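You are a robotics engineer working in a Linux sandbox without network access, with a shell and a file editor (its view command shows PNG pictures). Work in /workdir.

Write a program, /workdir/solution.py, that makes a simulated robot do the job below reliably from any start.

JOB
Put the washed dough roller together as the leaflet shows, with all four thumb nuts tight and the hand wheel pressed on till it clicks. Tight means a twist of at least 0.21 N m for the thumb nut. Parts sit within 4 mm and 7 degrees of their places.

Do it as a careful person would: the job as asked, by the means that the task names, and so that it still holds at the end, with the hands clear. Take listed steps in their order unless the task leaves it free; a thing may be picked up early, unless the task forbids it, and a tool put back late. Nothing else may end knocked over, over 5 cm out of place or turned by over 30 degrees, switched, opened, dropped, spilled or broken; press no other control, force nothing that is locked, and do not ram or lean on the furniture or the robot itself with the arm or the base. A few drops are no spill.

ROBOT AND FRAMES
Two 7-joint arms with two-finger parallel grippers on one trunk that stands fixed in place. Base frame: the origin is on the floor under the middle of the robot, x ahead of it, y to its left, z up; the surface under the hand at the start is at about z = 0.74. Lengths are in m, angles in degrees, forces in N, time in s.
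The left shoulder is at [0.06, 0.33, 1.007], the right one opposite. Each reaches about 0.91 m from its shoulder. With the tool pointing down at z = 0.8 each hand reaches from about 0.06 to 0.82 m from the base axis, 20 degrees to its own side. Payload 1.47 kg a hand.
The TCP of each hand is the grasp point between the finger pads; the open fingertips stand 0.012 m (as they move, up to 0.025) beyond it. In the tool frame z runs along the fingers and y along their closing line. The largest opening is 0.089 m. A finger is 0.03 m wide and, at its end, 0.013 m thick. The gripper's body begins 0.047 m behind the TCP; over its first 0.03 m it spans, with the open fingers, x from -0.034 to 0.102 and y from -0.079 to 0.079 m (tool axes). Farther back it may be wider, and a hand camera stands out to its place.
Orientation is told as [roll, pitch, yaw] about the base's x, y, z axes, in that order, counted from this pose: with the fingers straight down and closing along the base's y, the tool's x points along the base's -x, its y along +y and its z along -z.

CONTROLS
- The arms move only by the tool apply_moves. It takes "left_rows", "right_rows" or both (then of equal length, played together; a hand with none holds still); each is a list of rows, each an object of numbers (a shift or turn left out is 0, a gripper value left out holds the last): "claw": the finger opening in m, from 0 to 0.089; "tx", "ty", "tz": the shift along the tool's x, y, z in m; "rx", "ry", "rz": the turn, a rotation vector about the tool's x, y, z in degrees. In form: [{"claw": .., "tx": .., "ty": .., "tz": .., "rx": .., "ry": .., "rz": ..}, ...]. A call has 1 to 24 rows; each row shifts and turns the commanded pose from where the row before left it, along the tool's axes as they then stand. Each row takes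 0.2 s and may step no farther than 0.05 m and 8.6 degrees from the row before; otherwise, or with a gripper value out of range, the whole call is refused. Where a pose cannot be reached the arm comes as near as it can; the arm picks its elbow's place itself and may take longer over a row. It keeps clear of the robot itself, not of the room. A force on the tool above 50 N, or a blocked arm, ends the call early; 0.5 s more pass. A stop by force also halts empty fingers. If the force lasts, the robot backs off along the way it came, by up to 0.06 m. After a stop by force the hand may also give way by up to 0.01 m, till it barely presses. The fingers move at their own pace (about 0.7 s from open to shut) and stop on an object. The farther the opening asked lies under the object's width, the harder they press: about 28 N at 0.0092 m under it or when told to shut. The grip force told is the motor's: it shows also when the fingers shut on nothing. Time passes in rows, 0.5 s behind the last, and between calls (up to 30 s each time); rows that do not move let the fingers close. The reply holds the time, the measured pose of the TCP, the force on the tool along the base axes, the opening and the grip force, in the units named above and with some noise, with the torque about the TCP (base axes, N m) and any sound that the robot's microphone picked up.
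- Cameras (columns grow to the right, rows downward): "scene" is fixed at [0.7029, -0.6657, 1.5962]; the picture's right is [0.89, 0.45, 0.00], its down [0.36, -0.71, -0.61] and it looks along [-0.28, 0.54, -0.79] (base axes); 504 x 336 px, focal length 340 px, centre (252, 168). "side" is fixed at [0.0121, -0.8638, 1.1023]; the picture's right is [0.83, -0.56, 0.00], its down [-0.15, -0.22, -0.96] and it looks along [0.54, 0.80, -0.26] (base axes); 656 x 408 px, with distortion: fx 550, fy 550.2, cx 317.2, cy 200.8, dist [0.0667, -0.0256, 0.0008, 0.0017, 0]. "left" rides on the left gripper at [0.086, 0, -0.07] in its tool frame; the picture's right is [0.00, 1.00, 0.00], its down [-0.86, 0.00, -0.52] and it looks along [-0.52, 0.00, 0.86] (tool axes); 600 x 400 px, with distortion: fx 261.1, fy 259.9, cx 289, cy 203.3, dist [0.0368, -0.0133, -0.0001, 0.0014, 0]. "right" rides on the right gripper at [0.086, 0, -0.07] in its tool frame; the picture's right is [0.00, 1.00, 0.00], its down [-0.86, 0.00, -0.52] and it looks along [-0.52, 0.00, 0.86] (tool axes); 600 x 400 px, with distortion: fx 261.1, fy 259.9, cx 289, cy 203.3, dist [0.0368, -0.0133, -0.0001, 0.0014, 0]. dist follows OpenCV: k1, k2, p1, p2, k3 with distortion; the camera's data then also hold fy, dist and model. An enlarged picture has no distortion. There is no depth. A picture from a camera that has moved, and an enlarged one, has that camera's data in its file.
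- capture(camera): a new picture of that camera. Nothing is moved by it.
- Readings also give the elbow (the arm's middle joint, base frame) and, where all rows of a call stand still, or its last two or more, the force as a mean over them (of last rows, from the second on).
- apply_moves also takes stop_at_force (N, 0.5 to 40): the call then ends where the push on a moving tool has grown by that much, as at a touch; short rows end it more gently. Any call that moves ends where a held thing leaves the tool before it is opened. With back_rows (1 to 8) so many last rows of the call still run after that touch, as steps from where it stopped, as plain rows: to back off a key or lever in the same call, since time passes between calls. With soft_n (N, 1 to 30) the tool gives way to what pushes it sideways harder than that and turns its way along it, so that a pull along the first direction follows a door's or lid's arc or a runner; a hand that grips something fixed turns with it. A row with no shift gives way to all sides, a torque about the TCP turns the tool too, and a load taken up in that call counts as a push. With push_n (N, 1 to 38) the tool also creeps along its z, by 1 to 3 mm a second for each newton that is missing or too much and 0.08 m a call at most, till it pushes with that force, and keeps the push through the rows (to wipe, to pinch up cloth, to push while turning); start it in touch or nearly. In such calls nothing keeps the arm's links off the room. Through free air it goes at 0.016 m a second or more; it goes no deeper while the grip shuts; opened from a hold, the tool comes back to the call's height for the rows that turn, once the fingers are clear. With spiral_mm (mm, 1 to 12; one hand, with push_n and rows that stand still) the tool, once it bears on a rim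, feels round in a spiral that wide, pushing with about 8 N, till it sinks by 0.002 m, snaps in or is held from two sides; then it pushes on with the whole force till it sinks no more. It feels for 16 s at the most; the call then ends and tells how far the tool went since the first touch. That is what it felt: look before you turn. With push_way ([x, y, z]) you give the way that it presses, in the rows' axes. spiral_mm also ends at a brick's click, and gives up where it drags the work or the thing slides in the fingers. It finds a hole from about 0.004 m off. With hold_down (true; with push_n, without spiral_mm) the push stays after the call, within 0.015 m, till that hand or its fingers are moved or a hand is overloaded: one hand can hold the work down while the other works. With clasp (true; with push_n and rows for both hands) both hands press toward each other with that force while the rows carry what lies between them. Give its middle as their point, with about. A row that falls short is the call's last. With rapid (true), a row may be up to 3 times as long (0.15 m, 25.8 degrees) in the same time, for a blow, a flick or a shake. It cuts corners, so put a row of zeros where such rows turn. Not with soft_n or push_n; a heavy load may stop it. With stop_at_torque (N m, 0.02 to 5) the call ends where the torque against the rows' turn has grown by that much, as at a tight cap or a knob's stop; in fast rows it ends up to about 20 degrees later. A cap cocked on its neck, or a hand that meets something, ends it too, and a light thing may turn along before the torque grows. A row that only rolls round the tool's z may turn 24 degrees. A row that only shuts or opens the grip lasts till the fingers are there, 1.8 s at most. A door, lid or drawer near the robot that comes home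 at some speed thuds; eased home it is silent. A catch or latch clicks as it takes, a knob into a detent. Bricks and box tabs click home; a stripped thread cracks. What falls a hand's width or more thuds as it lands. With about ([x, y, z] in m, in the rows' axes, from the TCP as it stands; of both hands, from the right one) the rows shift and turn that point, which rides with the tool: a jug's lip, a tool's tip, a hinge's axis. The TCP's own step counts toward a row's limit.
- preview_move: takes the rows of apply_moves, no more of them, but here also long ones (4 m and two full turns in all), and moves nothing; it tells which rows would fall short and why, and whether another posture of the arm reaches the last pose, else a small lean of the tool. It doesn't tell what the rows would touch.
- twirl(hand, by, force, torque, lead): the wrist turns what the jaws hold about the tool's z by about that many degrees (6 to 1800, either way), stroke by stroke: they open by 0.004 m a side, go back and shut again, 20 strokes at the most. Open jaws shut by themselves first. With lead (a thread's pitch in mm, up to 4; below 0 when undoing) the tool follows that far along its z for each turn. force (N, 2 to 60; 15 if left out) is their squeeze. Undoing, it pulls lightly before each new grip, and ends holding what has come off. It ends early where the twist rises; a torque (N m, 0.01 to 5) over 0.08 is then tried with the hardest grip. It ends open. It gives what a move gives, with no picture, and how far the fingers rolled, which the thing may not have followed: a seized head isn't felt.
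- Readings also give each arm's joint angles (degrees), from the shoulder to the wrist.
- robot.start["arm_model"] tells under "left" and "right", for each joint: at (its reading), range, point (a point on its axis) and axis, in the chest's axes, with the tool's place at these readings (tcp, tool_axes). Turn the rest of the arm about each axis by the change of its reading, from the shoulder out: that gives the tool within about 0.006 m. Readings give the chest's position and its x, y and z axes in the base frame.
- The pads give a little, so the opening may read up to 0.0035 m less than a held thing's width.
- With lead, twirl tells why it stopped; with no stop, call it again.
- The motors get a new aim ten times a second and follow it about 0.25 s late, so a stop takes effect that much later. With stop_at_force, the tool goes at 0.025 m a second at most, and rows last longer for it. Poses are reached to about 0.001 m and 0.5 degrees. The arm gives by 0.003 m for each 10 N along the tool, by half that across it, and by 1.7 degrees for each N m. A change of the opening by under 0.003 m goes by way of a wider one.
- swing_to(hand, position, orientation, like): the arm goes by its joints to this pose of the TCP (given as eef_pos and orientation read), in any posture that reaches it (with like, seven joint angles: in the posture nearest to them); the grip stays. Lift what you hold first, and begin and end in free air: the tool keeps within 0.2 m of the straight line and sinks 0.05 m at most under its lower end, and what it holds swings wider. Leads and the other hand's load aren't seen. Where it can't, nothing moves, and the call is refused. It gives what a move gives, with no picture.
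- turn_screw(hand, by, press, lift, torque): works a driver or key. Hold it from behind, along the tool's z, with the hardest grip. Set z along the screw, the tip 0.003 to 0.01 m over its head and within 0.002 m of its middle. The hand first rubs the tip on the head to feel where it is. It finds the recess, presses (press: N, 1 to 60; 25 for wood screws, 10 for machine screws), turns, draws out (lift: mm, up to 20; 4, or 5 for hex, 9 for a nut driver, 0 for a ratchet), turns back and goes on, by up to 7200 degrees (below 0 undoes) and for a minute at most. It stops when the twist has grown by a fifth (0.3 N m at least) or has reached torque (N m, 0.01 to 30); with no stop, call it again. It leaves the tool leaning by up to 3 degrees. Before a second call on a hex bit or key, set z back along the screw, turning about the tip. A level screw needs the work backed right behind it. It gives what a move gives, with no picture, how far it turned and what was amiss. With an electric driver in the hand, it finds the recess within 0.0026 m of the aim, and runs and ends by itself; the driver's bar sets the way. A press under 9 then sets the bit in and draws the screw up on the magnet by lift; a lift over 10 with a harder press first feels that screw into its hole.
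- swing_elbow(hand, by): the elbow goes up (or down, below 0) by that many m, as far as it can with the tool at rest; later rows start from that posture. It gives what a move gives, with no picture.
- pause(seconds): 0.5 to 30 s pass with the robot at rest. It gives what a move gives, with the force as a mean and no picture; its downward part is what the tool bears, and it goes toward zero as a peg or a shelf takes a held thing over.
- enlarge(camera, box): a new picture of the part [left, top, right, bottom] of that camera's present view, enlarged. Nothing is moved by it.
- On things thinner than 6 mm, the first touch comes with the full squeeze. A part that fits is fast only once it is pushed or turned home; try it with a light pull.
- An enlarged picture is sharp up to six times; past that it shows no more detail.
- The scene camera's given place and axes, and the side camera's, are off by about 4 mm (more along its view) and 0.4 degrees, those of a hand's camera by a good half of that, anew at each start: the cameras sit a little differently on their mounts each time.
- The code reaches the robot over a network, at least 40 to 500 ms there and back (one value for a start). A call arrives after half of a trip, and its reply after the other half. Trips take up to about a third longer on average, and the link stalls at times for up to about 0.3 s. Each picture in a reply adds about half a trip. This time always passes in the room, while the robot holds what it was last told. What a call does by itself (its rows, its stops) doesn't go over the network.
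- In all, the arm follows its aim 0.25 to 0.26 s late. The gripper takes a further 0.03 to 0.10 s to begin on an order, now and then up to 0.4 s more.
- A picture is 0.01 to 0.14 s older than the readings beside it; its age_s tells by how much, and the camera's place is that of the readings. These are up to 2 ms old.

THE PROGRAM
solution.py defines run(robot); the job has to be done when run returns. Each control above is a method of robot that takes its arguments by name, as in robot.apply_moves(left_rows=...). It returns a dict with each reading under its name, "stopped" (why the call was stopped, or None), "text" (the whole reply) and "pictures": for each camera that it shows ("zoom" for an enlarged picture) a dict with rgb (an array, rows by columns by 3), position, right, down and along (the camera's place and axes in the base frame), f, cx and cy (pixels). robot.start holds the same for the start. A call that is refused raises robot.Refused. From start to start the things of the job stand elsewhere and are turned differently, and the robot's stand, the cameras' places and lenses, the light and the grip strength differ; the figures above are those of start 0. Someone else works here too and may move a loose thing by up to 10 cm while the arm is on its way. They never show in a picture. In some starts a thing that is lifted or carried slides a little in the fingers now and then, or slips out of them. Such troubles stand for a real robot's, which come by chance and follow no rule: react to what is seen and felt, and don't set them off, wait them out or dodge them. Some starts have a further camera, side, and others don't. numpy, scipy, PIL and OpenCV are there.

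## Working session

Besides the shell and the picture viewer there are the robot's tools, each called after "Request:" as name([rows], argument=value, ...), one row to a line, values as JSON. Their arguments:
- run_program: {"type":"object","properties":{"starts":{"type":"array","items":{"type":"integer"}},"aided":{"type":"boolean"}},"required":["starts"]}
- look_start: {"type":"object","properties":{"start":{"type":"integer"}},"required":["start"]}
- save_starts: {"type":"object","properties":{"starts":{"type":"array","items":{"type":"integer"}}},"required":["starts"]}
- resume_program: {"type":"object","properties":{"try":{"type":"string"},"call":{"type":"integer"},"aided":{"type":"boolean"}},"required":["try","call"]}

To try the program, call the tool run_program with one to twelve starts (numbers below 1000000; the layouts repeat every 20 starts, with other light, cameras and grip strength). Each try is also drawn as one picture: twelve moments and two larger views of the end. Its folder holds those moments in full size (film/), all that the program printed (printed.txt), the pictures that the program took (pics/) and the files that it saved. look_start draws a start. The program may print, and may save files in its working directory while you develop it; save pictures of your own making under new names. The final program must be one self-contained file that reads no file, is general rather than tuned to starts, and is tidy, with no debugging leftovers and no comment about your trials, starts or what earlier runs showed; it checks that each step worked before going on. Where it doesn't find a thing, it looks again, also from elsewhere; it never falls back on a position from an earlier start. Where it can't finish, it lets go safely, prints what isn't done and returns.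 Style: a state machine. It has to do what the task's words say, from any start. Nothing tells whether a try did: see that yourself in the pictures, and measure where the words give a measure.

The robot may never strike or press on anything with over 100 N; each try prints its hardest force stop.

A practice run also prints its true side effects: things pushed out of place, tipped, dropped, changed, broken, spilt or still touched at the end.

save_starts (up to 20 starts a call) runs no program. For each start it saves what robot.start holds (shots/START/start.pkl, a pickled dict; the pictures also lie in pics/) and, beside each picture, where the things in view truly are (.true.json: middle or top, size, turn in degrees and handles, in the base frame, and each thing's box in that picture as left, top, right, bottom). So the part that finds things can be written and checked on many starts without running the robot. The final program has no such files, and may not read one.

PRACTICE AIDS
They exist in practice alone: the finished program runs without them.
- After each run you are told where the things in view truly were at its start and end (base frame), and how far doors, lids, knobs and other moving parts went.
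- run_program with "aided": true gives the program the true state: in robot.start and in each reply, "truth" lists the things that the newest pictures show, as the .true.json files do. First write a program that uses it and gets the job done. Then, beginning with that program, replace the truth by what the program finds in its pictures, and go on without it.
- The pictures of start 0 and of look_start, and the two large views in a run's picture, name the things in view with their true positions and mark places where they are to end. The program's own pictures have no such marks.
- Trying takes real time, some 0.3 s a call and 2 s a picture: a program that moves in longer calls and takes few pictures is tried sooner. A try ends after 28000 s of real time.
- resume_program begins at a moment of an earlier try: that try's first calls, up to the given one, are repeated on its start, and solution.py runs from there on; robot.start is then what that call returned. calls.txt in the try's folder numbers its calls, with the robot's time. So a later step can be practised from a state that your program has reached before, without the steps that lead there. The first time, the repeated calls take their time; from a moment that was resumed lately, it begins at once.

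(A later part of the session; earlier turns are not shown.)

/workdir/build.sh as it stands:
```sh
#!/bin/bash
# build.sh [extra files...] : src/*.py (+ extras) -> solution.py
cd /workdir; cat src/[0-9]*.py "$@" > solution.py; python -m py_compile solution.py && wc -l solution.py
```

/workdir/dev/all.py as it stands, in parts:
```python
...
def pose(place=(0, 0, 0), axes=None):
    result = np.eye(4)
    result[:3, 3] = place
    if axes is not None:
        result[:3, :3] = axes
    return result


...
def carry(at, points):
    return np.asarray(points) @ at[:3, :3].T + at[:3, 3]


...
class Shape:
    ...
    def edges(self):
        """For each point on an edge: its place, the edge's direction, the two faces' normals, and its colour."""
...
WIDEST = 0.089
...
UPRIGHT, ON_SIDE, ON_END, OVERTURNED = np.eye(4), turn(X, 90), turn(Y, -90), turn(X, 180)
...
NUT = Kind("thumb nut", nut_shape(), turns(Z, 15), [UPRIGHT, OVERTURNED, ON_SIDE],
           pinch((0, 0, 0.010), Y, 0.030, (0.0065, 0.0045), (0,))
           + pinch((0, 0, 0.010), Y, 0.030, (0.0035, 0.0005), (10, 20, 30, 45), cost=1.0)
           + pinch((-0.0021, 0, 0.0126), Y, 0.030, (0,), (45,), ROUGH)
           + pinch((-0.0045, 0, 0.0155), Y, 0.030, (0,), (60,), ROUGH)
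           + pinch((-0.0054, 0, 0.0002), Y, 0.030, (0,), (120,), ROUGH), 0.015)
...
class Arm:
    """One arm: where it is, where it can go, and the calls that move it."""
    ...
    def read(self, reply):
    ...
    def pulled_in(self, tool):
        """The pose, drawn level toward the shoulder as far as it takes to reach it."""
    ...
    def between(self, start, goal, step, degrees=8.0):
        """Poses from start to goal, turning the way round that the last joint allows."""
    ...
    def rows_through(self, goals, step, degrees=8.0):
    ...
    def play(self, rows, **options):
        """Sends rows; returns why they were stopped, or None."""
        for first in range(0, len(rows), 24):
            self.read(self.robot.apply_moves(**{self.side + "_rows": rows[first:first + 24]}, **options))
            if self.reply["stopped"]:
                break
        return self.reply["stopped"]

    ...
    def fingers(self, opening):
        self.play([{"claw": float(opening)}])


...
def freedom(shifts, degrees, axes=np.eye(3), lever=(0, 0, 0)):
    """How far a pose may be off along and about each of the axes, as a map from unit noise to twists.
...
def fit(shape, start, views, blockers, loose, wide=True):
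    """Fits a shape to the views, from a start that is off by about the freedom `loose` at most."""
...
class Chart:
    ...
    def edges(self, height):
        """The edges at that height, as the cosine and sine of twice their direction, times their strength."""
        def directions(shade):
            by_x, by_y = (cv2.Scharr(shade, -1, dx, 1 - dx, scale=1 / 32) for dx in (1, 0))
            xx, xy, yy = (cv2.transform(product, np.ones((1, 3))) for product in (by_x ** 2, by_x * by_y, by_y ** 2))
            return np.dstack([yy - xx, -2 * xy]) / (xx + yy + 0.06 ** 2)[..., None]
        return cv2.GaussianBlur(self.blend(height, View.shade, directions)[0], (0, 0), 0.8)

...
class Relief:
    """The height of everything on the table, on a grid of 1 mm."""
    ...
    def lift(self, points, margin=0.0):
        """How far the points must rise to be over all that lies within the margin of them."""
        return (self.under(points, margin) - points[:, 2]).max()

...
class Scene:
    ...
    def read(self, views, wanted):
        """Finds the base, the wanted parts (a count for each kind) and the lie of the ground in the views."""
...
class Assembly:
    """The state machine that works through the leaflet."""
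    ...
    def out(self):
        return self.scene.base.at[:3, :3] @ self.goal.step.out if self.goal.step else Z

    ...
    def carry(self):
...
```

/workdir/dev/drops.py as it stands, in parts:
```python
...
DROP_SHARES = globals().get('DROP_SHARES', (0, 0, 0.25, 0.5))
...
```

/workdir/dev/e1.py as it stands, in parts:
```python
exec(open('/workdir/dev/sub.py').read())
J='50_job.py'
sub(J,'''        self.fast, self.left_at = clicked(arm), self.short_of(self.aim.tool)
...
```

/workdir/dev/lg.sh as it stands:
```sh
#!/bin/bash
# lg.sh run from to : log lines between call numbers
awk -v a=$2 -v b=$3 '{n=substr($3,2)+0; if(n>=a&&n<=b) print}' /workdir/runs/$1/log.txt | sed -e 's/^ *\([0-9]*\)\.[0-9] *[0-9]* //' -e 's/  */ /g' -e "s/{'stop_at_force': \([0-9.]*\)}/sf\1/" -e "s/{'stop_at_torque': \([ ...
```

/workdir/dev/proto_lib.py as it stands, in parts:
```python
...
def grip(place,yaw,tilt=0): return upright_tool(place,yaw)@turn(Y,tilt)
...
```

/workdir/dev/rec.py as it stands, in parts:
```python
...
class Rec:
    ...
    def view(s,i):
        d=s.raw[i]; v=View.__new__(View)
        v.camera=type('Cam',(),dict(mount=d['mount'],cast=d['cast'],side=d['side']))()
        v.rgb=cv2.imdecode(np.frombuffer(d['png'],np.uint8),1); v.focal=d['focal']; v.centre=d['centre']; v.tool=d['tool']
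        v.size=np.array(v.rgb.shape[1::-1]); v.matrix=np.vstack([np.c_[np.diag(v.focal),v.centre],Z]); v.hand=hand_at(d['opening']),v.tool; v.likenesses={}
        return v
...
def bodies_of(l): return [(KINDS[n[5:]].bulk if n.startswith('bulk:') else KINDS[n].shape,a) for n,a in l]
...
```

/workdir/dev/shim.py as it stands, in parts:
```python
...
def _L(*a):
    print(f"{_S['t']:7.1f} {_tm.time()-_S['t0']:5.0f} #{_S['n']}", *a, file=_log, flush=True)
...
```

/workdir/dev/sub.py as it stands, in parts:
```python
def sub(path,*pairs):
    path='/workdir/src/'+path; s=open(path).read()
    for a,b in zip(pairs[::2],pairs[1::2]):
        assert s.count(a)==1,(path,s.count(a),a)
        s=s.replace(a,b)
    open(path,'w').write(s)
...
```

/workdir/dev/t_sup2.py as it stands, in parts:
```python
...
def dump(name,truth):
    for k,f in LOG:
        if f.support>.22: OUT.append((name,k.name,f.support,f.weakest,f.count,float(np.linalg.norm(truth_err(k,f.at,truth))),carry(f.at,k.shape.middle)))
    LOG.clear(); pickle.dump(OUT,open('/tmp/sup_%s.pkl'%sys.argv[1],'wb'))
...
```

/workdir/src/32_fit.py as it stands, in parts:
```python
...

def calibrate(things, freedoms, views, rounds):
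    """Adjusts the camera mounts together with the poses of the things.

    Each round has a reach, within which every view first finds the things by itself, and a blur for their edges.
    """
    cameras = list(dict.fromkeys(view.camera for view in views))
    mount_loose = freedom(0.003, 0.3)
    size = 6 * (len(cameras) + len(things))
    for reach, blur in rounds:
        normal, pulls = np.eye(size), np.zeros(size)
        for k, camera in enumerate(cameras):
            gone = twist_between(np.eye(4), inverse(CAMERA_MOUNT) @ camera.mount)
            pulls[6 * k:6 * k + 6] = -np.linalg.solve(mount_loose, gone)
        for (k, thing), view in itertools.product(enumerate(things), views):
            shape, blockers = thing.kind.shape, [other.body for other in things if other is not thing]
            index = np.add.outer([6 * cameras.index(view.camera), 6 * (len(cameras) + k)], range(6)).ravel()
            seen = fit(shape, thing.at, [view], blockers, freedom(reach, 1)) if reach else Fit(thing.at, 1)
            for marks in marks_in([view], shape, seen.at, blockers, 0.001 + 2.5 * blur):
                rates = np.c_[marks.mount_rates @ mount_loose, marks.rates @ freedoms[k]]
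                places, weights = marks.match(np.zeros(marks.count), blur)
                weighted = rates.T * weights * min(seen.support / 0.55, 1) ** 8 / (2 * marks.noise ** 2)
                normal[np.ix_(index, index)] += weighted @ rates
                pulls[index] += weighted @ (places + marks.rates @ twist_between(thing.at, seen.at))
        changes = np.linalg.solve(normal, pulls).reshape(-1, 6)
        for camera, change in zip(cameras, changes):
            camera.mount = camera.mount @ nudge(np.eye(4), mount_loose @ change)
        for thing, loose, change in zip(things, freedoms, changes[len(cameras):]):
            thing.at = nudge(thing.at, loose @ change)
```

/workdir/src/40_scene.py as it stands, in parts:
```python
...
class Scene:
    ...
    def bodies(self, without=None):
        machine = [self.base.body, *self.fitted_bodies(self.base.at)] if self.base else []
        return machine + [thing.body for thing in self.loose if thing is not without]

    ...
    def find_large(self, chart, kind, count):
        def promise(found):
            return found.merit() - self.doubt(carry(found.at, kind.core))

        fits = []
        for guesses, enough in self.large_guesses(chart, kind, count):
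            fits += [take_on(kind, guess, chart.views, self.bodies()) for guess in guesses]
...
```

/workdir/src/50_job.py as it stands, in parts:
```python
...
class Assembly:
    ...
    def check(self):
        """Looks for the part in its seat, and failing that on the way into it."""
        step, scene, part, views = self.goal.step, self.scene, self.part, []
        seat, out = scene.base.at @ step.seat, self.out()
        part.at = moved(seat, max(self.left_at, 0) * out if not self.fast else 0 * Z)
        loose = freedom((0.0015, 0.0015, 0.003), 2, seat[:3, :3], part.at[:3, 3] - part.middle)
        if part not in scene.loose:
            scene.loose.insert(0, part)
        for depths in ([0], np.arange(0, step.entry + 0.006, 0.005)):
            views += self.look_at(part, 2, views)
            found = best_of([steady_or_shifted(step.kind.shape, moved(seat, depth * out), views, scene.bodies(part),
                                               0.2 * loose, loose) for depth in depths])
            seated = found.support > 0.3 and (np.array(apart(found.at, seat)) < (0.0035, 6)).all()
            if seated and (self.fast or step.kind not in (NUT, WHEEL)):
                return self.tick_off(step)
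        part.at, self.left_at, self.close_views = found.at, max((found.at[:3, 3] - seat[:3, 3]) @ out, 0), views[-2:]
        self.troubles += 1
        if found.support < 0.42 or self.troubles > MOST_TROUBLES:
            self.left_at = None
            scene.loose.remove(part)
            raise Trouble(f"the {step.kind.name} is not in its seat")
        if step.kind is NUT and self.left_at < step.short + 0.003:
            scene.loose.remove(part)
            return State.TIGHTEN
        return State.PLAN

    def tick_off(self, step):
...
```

View /workdir/dev/v.png

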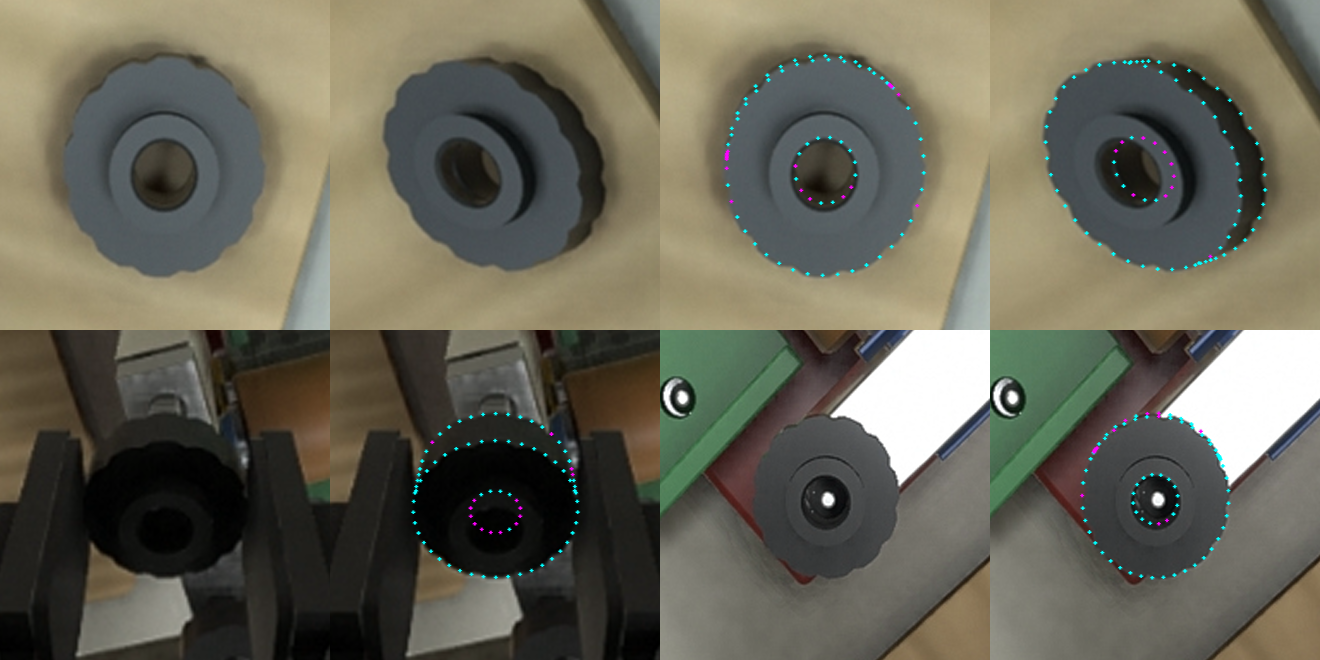

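```bash
cd /workdir && cat > dev/t_flip.py <<'E'
exec(open('/workdir/dev/rec.py').read())
rows=[]
for d in sorted(glob.glob('/workdir/runs/02[2-9]_start*/rec.pkl')+glob.glob('/workdir/runs/03*_start*/rec.pkl')):
    run=d.split('/')[-2]; r=Rec(run); ground=None
    for e in r.events:
        if e[0]=='ground': ground=Relief([]); ground.heights[:]=cv2.imdecode(np.frombuffer(e[1],np.uint8),-1).view(np.int16)
        if e[0]=='orient' and e[2]=='thumb nut' and e[7][1]>.3 and ground:
            vs=[r.view(i) for i in e[5]]; bl=bodies_of(e[6]); at=e[7][0]; sh=NUT.shape; p=sh.solids[0].middle; out=[]
            rel=Relief(bl,ground)
            for a in (at,at@pose(p)@OVERTURNED@pose(-p)):
                f=fit(sh,a,vs,bl,freedom(.0015,6,lever=-a[:3,:3]@NUT.core)); out.append((f.at[2,2],f.support,f.weakest,f.count,1000*rel.lift(carry(f.at,sh.points))))
            rows.append((run,e[1],out))
pickle.dump(rows,open('/tmp/flip.pkl','wb'))
print(len(rows))
A=np.array([o for _,_,o in rows])
norm=(A[:,0,0]>.95)&(np.abs(A[:,0,4])<1.5)
print('normal',norm.sum(),'sup',np.percentile(A[norm,0,1],[0,5,50,100]),'flip sup',np.percentile(A[norm,1,1],[0,50,95,100]),'ratio',np.percentile(A[norm,1,1]/A[norm,0,1],[0,50,95,100]),'count ratio',np.percentile(A[norm,1,3]/A[norm,0,3],[0,50,100]))
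for b in (0,.15,.25): print(b,np.percentile(((A[norm,1,1]-b)*A[norm,1,3])/((A[norm,0,1]-b)*A[norm,0,3]),[0,50,95,100]))
for (run,n,o),k in zip(rows,norm):
    if not k: print(run,n,*[np.array(x) for x in o])
E
python dev/t_flip.py
```

```text
89
normal 76 sup [0.52 0.55 0.63 0.71] flip sup [0.34 0.41 0.47 0.49] ratio [0.6  0.67 0.71 0.78] count ratio [1.25 1.28 1.31]
0 [0.78 0.86 0.91 0.98]
0.15 [0.62 0.72 0.79 0.87]
0.25 [0.42 0.56 0.67 0.74]
022_start34 354 [  0.77   0.71   0.67 168.     0.25] [ -0.77   0.48   0.43 216.    -0.08]
022_start34 491 [  0.97   0.66   0.62 169.     4.6 ] [ -0.97   0.42   0.39 216.    -0.92]
026_start120 777 [  0.37   0.38   0.06 165.    76.96] [ -0.24   0.31   0.06 144.    77.66]
026_start120 803 [-0.24  0.42  0.12 92.   52.5 ] [  0.25   0.3    0.06 107.    51.23]
026_start120 829 [ -0.37   0.4    0.09 123.    43.59] [  0.39   0.29   0.07 122.    43.47]
026_start120 856 [  0.06   0.4    0.04 145.    -0.86] [ -0.06   0.34   0.05 136.    -0.88]
026_start120 964 [ -0.07   0.39   0.12 100.    56.36] [  0.09   0.25   0.1  108.    48.11]
026_start139 656 [  0.72   0.72   0.69 180.    -0.17] [ -0.72   0.48   0.46 209.    -0.11]
026_start139 727 [  0.68   0.7    0.67 180.     0.3 ] [ -0.69   0.5    0.47 209.     0.1 ]
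027_start202 586 [  1.     0.55   0.5  165.     5.35] [ -1.     0.53   0.49 214.     0.64]
027_start204 693 [  0.76   0.66   0.64 170.    -0.57] [ -0.76   0.42   0.41 218.    -0.75]
027_start205 471 [  1.     0.66   0.62 165.     1.55] [ -1.     0.45   0.42 213.    -3.28]
027_start207 517 [  1.     0.56   0.52 165.     1.74] [ -1.     0.39   0.35 212.    -2.88]
```

```bash
cd /workdir && for r in 027_start200 027_start201 027_start202 027_start204; do echo "== $r"; grep -n "Dropped" runs/$r/log.txt | while IFS=: read n rest; do sed -n "$((n-4)),$((n-1))p" runs/$r/log.txt | sed -e 's/^ *\([0-9.]*\) *[0-9]* /\1 /' -e 's/  */ /g' -e "s/0r {'hand'.*'like[^}]*}/swing/" -e 's/ e\[[^]]*\]//' | cut -c1-210; echo; done; done
```

```text
== 027_start200
478.6 #283 l 8r {'stop_at_force': 5} p[610.1 333.6 787.5] o[ 10.6 4.6 -89.4] F[ 0.3 -0.1 -0. ] T[0.04, -0.02, 0.0] w26.0 
480.2 #284 l 5r {'stop_at_force': 5} p[611.8 332.7 780.4] o[ 10.4 4.3 -89.1] F[ 0.2 -0.2 -0. ] T[0.05, 0.01, 0.02] w26.0 
481.2 #285 l 1r p[611.8 332.8 782.3] o[ 10.4 4.2 -89.1] F[-0.3 -0.3 1.3] T[-0.06, 0.03, 0.0] w20.6 
483.4 #286 l 6r p[611.6 334.1 806.5] o[ 10.4 4.3 -89.1] F[-0.2 0.4 0.1] T[0.01, 0.01, -0.04] w0.1 stopped in row 6 (left hand): the held thing left the tool; the commanded pose is now the measured one 

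== 027_start201
73.4 #34 l 1r p[535.1 -90.3 859.2] o[ 0.2 0. -179.9] F[-0.2 -0.2 -0.2] T[-0.01, 0.0, -0.01] w20.2 
75.3 #35 l 6r p[534.4 -90.8 884.4] o[ 0.2 0. -180. ] F[-0.1 -0.1 -1.4] T[-0.02, 0.02, 0.01] w20.2 
75.3 #35 CARRY side frame
77.5 #36 l 7r p[ 535. -89.9 1031.7] o[ 0.2 0.2 -179.9] F[-1.2 0.1 2.1] T[-0.03, -0.02, 0.01] w0.0 stopped in row 7 (left hand): the held thing left the tool; the commanded pose is now the measured one 

475.9 #235 l 6r p[511.8 428.8 809.7] o[ -0.3 9.9 179.5] F[-0.1 0.1 -0.8] T[-0.03, 0.02, 0.0] w6.2 
475.9 #235 CARRY feed table
478.2 #236 l 7r p[512.7 428.8 949.1] o[ -0.3 9.9 179.5] F[-0.5 0.1 -0.6] T[-0.06, 0.03, 0.0] w6.2 
480.4 #237 l swing p[412.3 149.3 961.6] o[ -0.1 9.8 101.6] F[-0.1 0.2 0.6] T[-0.01, -0.03, 0.0] w0.0 heard: thud stopped (left hand): the held thing left the tool; the commanded pose is now the measured one KEY

== 027_start202
108.1 #58 fit measure base v[18] sup 0.55 n 154 d[-0. 0.1 -0. ] r[ 0. 0. -0.1] 
108.1 #58 INSERT side frame
110.5 #59 l 5r {'stop_at_force': 5} p[ 444.9 74.6 1016.9] o[ 0. 0.1 179.9] F[ 0.1 -0.1 -1.9] T[0.0, -0.04, 0.04] w19.9 
115.2 #60 l 24r {'stop_at_force': 5} p[444.7 72.6 948.2] o[ 0.5 0.2 179.8] F[ 0.2 -0.1 0.1] T[-0.02, -0.01, -0.03] w0.0 heard: thud stopped in row 17 (left hand): the held thing left the tool; the commanded pos

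850.7 #468 r 3r p[ 348.6 -295.4 773.7] o[ -1.1 8.9 -91.5] F[ 0.1 0.2 -0. ] T[-0.01, 0.04, 0.01] w47.7 
852.0 #469 r 3r p[ 348.2 -294.5 771.9] o[ -1.1 8.9 -91.5] F[ 0.3 0.3 -0. ] T[-0.01, 0.02, 0.0] w47.7 
853.0 #470 r 1r p[ 348.4 -294.5 772. ] o[ -1.1 8.9 -91.5] F[-0.1 -0.1 0.3] T[-0.03, -0.02, -0.07] w29.7 
855.0 #471 r 6r p[ 347.8 -294.9 797. ] o[ -1.1 8.9 -91.5] F[-0.3 -0.1 -0.5] T[-0.02, -0.02, -0.02] w0.0 stopped in row 6 (right hand): the held thing left the tool; the commanded pose is now the measured one 

1037.1 #556 r 6r p[ 435.9 -313.4 796.9] o[ 0.3 9.4 -102.8] F[-0.2 0.1 -0. ] T[-0.02, 0.02, 0.0] w29.2 
1037.1 #556 CARRY thumb nut
1039.5 #557 r 8r p[ 435.7 -312.2 955.7] o[ 0.3 9.4 -102.8] F[-0.1 -0.2 0.3] T[0.01, -0.01, -0.01] w29.2 
1041.8 #558 r swing p[496.8 171.3 968.2] o[ -0.1 8.7 -117.4] F[-0.7 1.5 -1.2] T[-0.16, -0.07, -0.01] w0.0 heard: thud, thud stopped (right hand): the held thing left the tool; the commanded pose is now the meas

== 027_start204
117.4 #60 r 6r p[ 536.6 -260.7 883.4] o[ 0.2 0. -180. ] F[-0. -0.2 -1.3] T[0.02, -0.07, 0.01] w20.0 
117.4 #60 CARRY side frame
119.7 #61 r 7r p[ 537.4 -259.7 1032.6] o[ 0.2 0. -180. ] F[-0.4 -0.1 -1.4] T[0.02, 0.0, -0.03] w20.0 
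122.0 #62 r swing p[ 426.8 90.8 1033.9] o[ -0.2 -0.1 -176.2] F[-0.4 -0.3 -0.2] T[0.01, -0.01, -0.03] w0.1 stopped (right hand): the held thing left the tool; the commanded pose is now the measured one 

251.8 #134 l 6r p[346.7 528.3 873.3] o[ -0.3 -0.4 -134.7] F[ 0. -0.3 -2. ] T[-0.07, 0.02, -0.01] w20.2 
251.8 #134 CARRY side frame
254.1 #135 l 7r p[ 346. 528.2 1008.1] o[ -0.1 -0.3 -134.7] F[-0.1 -0.1 -1.9] T[-0.06, 0.04, 0.0] w20.2 
256.6 #136 l swing p[ 380.9 91.3 1032.5] o[ -0.3 0.5 -175.8] F[-0.5 -1.9 -0.4] T[0.05, 0.06, -0.02] w0.0 heard: thud stopped (left hand): the held thing left the tool; the commanded pose is now the measured one

675.0 #360 l 6r p[746.5 404.9 802.6] o[ -0.4 10.4 130.7] F[ 0.3 0.5 -0.8] T[0.08, -0.03, 0.02] w5.9 
675.0 #360 CARRY feed table
677.5 #361 l 8r p[746. 406.5 962.7] o[ -0.5 10.4 130.7] F[-0.3 -0.3 -0.6] T[0.07, -0.05, 0.0] w5.9 
679.5 #362 l swing p[ 630.2 182.6 1000.4] o[ 0.3 10.7 152.2] F[-1.4 -3.7 1.9] T[0.35, -0.14, 0.06] w0.0 heard: thud stopped (left hand): the held thing left the tool; the commanded pose is now the measured one 
```

```bash
cd /workdir && cat dev/slides.py | head -20; python dev/slides.py 2>&1 | tail -40
```

```text
import sys,re,numpy as np
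for run in sys.argv[1:]:
    st=None; out=[]; rows=[]
    for l in open(f'/workdir/runs/{run}/log.txt'):
        m=re.match(r'\s*([\d.]+)\s+(\d+) #(\d+) ([A-Z_]{4,}) (.*)',l)
        if m and m[4]!='TROUBLE': st=m[4]
        m=re.search(r'#(\d+)\s+fit measure (.*) v\[(\d+)\] sup ([\d.]+) n \d+ d\[([^]]*)\] r\[([^]]*)\]',l)
        if m and m[2]!='base' and st in('CARRY','INSERT'): rows.append((m[1],m[2],float(m[4]),np.array(m[5].split(),float),np.array(m[6].split(),float),st))
    for n in dict.fromkeys(r[0] for r in rows):
        rs=[r for r in rows if r[0]==n]; b=max(rs[1:] or rs,key=lambda r:r[2]); h=b if b[2]>1.2*rs[0][2]+.03 else rs[0]
        if np.linalg.norm(h[3])>1.8 or np.linalg.norm(h[4])>3: out.append(f"#{n} {h[5][0]} {h[1]} {h[2]} d{h[3]} r{h[4]}")
    print(run,*out,sep='\n   ')
```

```bash
cd /workdir && for r in 203 205 207; do echo "== $r"; grep "TROUBLE" runs/027_start$r/log.txt | awk '{print substr($3,2)}' | while read n; do W=200 dev/lg.sh 027_start$r $((n-9)) $n | grep -v "swing"; grep -A40 "#$n TROUBLE" runs/027_start$r/log.txt | grep "scene\|orient" | head -2 | sed 's/  */ /g' | cut -c1-330; echo; done; done; W=200 dev/lg.sh 027_start202 150 158
```

```text
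== 203
#211 plan right cost 2.4 grip p[0. 4.6 26.4] z[0. -0.2 -1. ] w0.028 open 0.046 pick 0.4 goal [85. 0. 122.6] 0.5s
#211 PICK top block
#213 r 3r p[364.2 -142.2 834.9] o(2.5 9.9 168.2) F[0.3 0.1 -0.5] w45.6 
#214 fit pick top block v[53, 51, 52] sup 0.62 n 398 d[-0.2 0.1 0.1] r[0.6 0.8 0.2] 
#214 fit pick top block v[53] sup 0.58 n 127 d[-0. 0.3 -0.1] r[1. -1. 0.3] 
#215 r 8r sf5 p[361.7 -143.1 787.3] o(1.9 8.4 168.5) F[0.1 0.3 -0. ] w45.6 
#216 r 6r sf5 p[363.9 -144.1 778.8] o(2.3 8.7 168.6) F[-0.1 0.1 -0.5] w45.6 
#217 r 3r p[363.8 -143.2 780.1] o(2.3 8.7 168.7) F[-0.2 -0. -0. ] w45.6 
#218 r 3r p[362.5 -143.7 780. ] o(2.3 8.7 168.7) F[0.1 -0.1 -0. ] w45.6 
#219 r 1r p[362.4 -144.3 779.9] o(2.2 8.6 169. ) F[-0.3 0.1 0.1] w0.1 
#220 r 1r p[362.4 -144.3 779.9] o(2.2 8.6 169. ) F[0.2 0. 0. ] w46.1 
#220 TROUBLE pick Trouble('the fingers did not close on the top block as they should')
#220 RECOVER top block
 436.0 586 #222 r 0r {'hand': 'right', 'position': [0.6080833822101099, -0.3031068710438048, 1.0477559581436808], 'orientation': [0.0, -7.999999999999998, -80.0], 'like': [6.157043533665351, 13.325209808781045, 9.93923337957349e-17, 87.5156785502096, -8.131508782435, 78.73480783127366, -92.2816684678809]} p[ 608.9 -302.9 1048.1]
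 439.8 590 #225 r 0r {'hand': 'right', 'position': [0.40366469068918553, -0.4001205640948353, 1.0547496462123396], 'orientation': [0.0, 7.999999999999986, -149.99999999999997], 'like': [-15.126806020199815, -29.943812137860043, 3.1805546814635168e-15, 131.91254468339426, 5.9397587131585645, 72.46141877278444, -46.64535082357099]

== 205
#364 l 3r p[620.6 110. 937.2] o(0. 0.4 -166.9) F[-0.2 -0.2 -0.3] w44.5 
#365 orient thumb nut v[82, 83] sup 0.70/0.66 n 168 d[-0.7 -1. 0.8] z[-0. -0.1 10. ] 0.2s
#365 PLAN thumb nut
#366 l 3r p[621. 109.8 947. ] o(0. 0.4 -166.9) F[-0.1 0.2 0.4] w44.5 
#368 plan right cost 7.8 grip p[4.2 0. 33.8] z[-0.2 0. -1. ] w0.03 open 0.048 pick 5.7 goal [85. 36. 147.] 0.3s
#368 PICK thumb nut
#369 r 24r p[701.8 0.5 867.5] o(-0.3 -10. -13.6) F[-0.4 -0.1 0. ] w36.3 
#370 r 2r p[701.8 0.4 867.5] o(-0.3 -10. -13.6) F[0.1 0.1 -0.2] w36.3 
#371 r 4r p[700.7 0.8 829.4] o(-0.4 -9.8 -13.1) F[0.2 0.1 -0.4] w47.3 
#372 fit pick thumb nut v[84, 82, 83] sup 0.63 n 252 d[-0.1 -0.2 -0.7] r[-0.2 0.1 -0.3] 
#372 fit pick thumb nut v[84] sup 0.72 n 84 d[-0.4 -0. -0.2] r[0.1 -0.3 0. ] 
#373 r 8r sf5 p[701.8 0.6 787.4] o(-0.5 -9.9 -13.6) F[-0.3 0.6 4.4] w47.3 STOP
#373 TROUBLE pick Trouble('the fingers met something on their way to the thumb nut')
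#373 RECOVER thumb nut
 678.4 1052 #375 r 0r {'hand': 'right', 'position': [0.6080833822101099, -0.23077800404499327, 1.0477559581436808], 'orientation': [0.0, -7.999999999999998, -80.0], 'like': [13.618364056051599, 16.0136602717403, 6.212020862233431e-16, 83.69764184684327, -8.072862150525172, 80.89231419796789, -85.05374869276109]} p[ 607.9 -230.6 
 681.6 1056 #378 r 0r {'hand': 'right', 'position': [0.40366469068918553, -0.3277916970960238, 1.0547496462123396], 'orientation': [0.0, 7.999999999999986, -149.99999999999997], 'like': [-2.384222271727072, -32.34321361406595, -4.174478019420866e-15, 133.87709836622744, 4.503889596568062, 71.75511075355945, -33.53320877962104]} 

== 207
#159 fit check feed table v[38, 39] sup 0.75 n 428 d[0.6 -0.2 1.2] r[-0.3 0.5 0.1] 
#159 fit check feed table v[38, 39] sup 0.75 n 428 d[0.6 -0.2 1.2] r[-0.3 0.7 0.1] 
#159 CHOOSE feed table
#159 PLAN feed table
#160 plan left cost 1.7 grip p[63. -22.4 37.4] z[0. 0.2 -1. ] w0.006 open 0.024 pick 0.3 goal [0. 54. 64.5] 0.2s
#160 PICK feed table
#162 l 1r p[557. 504. 841.4] o(-0.5 -10.1 -179.8) F[-0.1 0.1 -0.1] w23.8 
#163 fit pick feed table v[40] sup 0.64 n 134 d[0.7 0.4 -0.4] r[-0.1 -0.3 -0. ] 
#163 fit pick feed table v[40] sup 0.64 n 134 d[-0. -0. -0.] r[-0. -0. 0.] 
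#164 l 8r sf5 p[557. 502.4 794. ] o(0. -10. -179.9) F[0.3 -0.2 0.1] w23.8 
#165 l 6r sf5 p[557.5 505.2 786.9] o(0. -10. -179.9) F[-0. -0.2 -0.2] w23.8 
#166 l 1r p[557.4 505.1 787. ] o(0. -10. -179.9) F[0.1 -0. 0. ] w0.0 
#167 l 1r p[557.4 505.1 787. ] o(0. -10. -179.9) F[-0.1 0. 0. ] w23.9 
#167 TROUBLE pick Trouble('the fingers did not close on the feed table as they should')
#167 RECOVER feed table
 301.5 457 #169 l 0r {'hand': 'left', 'position': [0.6080833822101099, 0.352047506546443, 1.0477559581436808], 'orientation': [0.0, -7.999999999999998, 80.0], 'like': [0.9963482006227042, 12.5760559727177, -3.578124016646457e-15, 88.63903726570511, -8.078432302038191, 77.63742288411184, -97.34401836347647]} p[ 608.2 351.7 1047.8
 305.4 462 #172 l 0r {'hand': 'left', 'position': [0.40366469068918553, 0.44906119959747354, 1.0547496462123396], 'orientation': [0.0, 7.999999999999986, 150.0], 'like': [-23.02825745106928, -26.71119121882163, -2.300932527371263e-14, 129.31878266090368, 6.694679044032681, 72.66356074142833, -54.759005048276144]} p[ 404.4 449.2 

#479 r 1r p[236.4 -499.4 1079.3] o(0. 0.1 -163.6) F[-0.1 0.3 0.1] w44.1 
#483 fit check thumb nut v[100, 101] sup 0.66 n 168 d[-0. 0.2 -0.3] r[0.1 0. -0. ] 
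#483 fit check thumb nut v[100, 101] sup 0.66 n 168 d[-0.1 0.2 -0.3] r[0.4 0.1 0.1] 
#483 CHOOSE thumb nut
#488 orient thumb nut v[102, 103] sup 0.14/0.02 n 174 d[5.9 -2. 0.4] z[-1.1 9.9 -0.6] 0.4s
#488 TROUBLE choose Trouble('the thumb nut is not where it was seen')
#488 RECOVER thumb nut
 908.4 1501 #490 r 0r {'hand': 'right', 'position': [0.4443630600306952, -0.3556810848229177, 1.0543116616630377], 'orientation': [0.0, -1.2722218725854067e-14, -99.99999999999999], 'like': [-3.8443349801959017, -18.366146180975612, 3.354491265606053e-15, 121.08391526642751, 0.004406342952841815, 77.27614507089011, -83.838305602
 912.9 1507 #493 r 0r {'hand': 'right', 'position': [0.6016866005782263, -0.22648029088982247, 1.0526671580488474], 'orientation': [-1.2722218725854067e-14, 11.999999999999991, 160.00000000000003], 'like': [13.333007208136387, 5.841258312501335, 7.553817368475852e-15, 98.83033500462278, -7.215565842441138, 65.422177366267, 35.77

#150 l 1r p[509.8 439.7 841.9] o(0. -9.9 179.6) F[0.1 -0.2 0.3] w23.7 
#151 fit pick feed table v[39] sup 0.64 n 135 d[-0.2 0.6 -0.1] r[-0. -0.1 0.2] 
#151 fit pick feed table v[39] sup 0.64 n 135 d[0. 0. 0.] r[-0. -0. 0.] 
#152 l 8r sf5 p[508.6 440. 793.7] o(0. -9.9 -179.9) F[-0. 0.4 -0.2] w23.7 
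#153 l 5r sf5 p[510.1 440.4 788.1] o(0.5 -9.7 -180. ) F[-0.2 -0.1 0.3] w23.7 
#154 l 1r p[510.2 440.5 788.1] o(0.4 -9.6 -180. ) F[0.3 0.3 -0.2] w6.0 
#155 l 6r p[510.2 442.5 812.8] o(0.4 -9.6 -180. ) F[-0. 0.1 -0.6] w6.0 
#155 CARRY feed table
#156 l 7r p[510.4 442.5 962.6] o(0.4 -9.7 -180. ) F[0.1 -0.2 -0.8] w6.0 
#157 l swing p[497.3 224.7 962.1] o(0.1 -10. -180. ) F[-0.2 -0.6 -0.4] w6.0 
#158 fit measure feed table v[40] sup 0.13 n 115 d[0.6 0.1 -1. ] r[0.1 0.9 0. ] 
#158 fit measure feed table v[40] sup 0.39 n 118 d[15.5 0.1 -6.4] r[0.5 -2.4 0.1] 
#158 fit measure base v[40] sup 0.47 n 84 d[-0. 0. 0.] r[0. 0. 0.] 
#158 fit measure base v[40] sup 0.41 n 84 d[-1.4 -0.2 -0. ] r[0. 0. 0.2] 
#158 TROUBLE carry Trouble('the feed table cannot be brought home in this grip')
#158 SET_DOWN feed table
```

```bash
cd /workdir && python - <<'E'
exec(open('dev/sub.py').read())
sub('32_fit.py','''def calibrate(things''','''def either_way_up(shape, found, views, blockers):
    """The fit, or the same with the shape turned over about its main solid, whichever accounts for more edges."""
    pivot = shape.solids[0].middle
    start = found.at @ pose(pivot) @ OVERTURNED @ pose(-pivot)
    other = fit(shape, start, views, blockers, freedom(0.0015, 6, lever=-start[:3, :3] @ pivot))
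    return max(found, other, key=lambda each: (each.support - 0.15) * each.count)


def calibrate(things''')
sub('40_scene.py','''                break
        return found

    def clearings''','''                break
        return either_way_up(shape, found, views, blockers) if thing.kind is NUT else found

    def clearings''')
sub('50_job.py','''                return self.tick_off(step)
        part.at, self.left_at''','''                return self.tick_off(step)
        if step.kind is NUT:
            found = either_way_up(NUT.shape, found, views, scene.bodies(part))
        part.at, self.left_at''',
'''        if step.kind is NUT and self.left_at < step.short + 0.003:
''','''        if step.kind is NUT and part.at[2, 2] < 0:
            self.left_at = None
        elif step.kind is NUT and self.left_at < step.short + 0.003:
''')
E
cat > dev/cfgB.py <<'E'

DROP_KINDS = ('side frame', 'steel roller'); STOP_AFTER = 3; DROP_SHARES = (0, 0.2, 0.4, 0.6, 0.8)
E
cat dev/drops.py; grep -n "rolls" src/*.py
```

```text
# ================= dev: lets go of parts on purpose, to exercise the recovery =================
_cross, _swing, _D = Assembly.cross, Arm.swing, dict(job=None, done=set(), rng=None)
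DROP_SHARES = globals().get('DROP_SHARES', (0, 0, 0.25, 0.5))
def _c(self, arm, goal, claw=None):
    _D['job'] = self
    return _cross(self, arm, goal, claw)
def _s(self, goal):
    job = _D['job']
    if _D['rng'] is None: _D['rng'] = np.random.default_rng(int(abs(self.angles).sum() * 10))
    if job.grip and job.goal.step and job.part.kind not in _D['done'] and job.part.kind.name in globals().get('DROP_KINDS', job.part.kind.name):
        _D['done'].add(job.part.kind)
        share = _D['rng'].choice(DROP_SHARES); line = self.line(self.now, goal)
        if share: self.move(*line[:max(1, int(share * len(line)))])
        _L('INJECT', job.part.kind.name, share, self.now[:3, 3] * 1000)
        self.play([{"claw": min(job.grip.width + 0.012, WIDEST)}, {"tx": 0.0}, {"tx": 0.0}]); self.fingers(0)
        return None
    return _swing(self, goal)
Assembly.cross, Arm.swing = _c, _s
src/11_parts.py:186:                cost = 30 * np.linalg.norm(spot - self.core) + 60 * abs(aside) + (0 if self.rolls else ROUGH)
src/11_parts.py:192:    def rolls(self):
src/34_find.py:132:        scores = sides * (sides if kind.rolls else ends) * mean(carry(at, inner), np.full(len(inner), bins)) * level.sum() ** 0.2
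src/34_find.py:145:        loose = freedom(0.005, (0 if kind.rolls else degrees, degrees, degrees), at[:3, :3], -at[:3, :3] @ kind.shape.middle)
src/40_scene.py:73:            lying = [freedom(0.002, (0 if thing.kind.rolls else 1, 1, 2), thing.at[:3, :3])
src/45_plan.py:92:        for place in () if self.kind.rolls else self.scene.clearings(self.arms, np.linalg.norm(shape.half)):
```

```bash
cd /workdir && cat > dev/drops.py <<'E'

# ================= dev: lets go of parts on purpose, to exercise the recovery =================
_cross, _swing, _D = Assembly.cross, Arm.swing, dict(job=None, done=collections.Counter(), rng=None)
def _c(self, arm, goal, claw=None):
    _D['job'] = self
    return _cross(self, arm, goal, claw)
def _s(self, goal):
    job = _D['job']
    if _D['rng'] is None: _D['rng'] = np.random.default_rng(int(abs(self.angles).sum() * 10))
    if job.grip and job.goal.step and not job.troubles and _D['done'][job.part.kind] < DROP_KINDS.get(job.part.kind.name, 0):
        _D['done'][job.part.kind] += 1
        rows = self.rows_through([self.pulled_in(a) for a in self.between(self.now, goal, 0.039)], 0.04, 8.5)[:24]
        share = _D['rng'].uniform(*DROP_SHARES); k = int(share * len(rows))
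        _L('INJECT', job.part.kind.name, round(share, 2), self.now[:3, 3] * 1000, goal[:3, 3] * 1000)
        rows[k]['claw'] = min(job.grip.width + 0.012, WIDEST)
        self.play(rows[:k + 4]); self.fingers(0)
        return None
    return _swing(self, goal)
Assembly.cross, Arm.swing = _c, _s
E
cat > dev/cfgB.py <<'E'

DROP_KINDS = {'side frame': 1, 'steel roller': 1}; STOP_AFTER = 3; DROP_SHARES = (0, 0.8)
E
./build.sh dev/shim.py dev/cfgB.py dev/drops.py
```

```text
2323 solution.py
```

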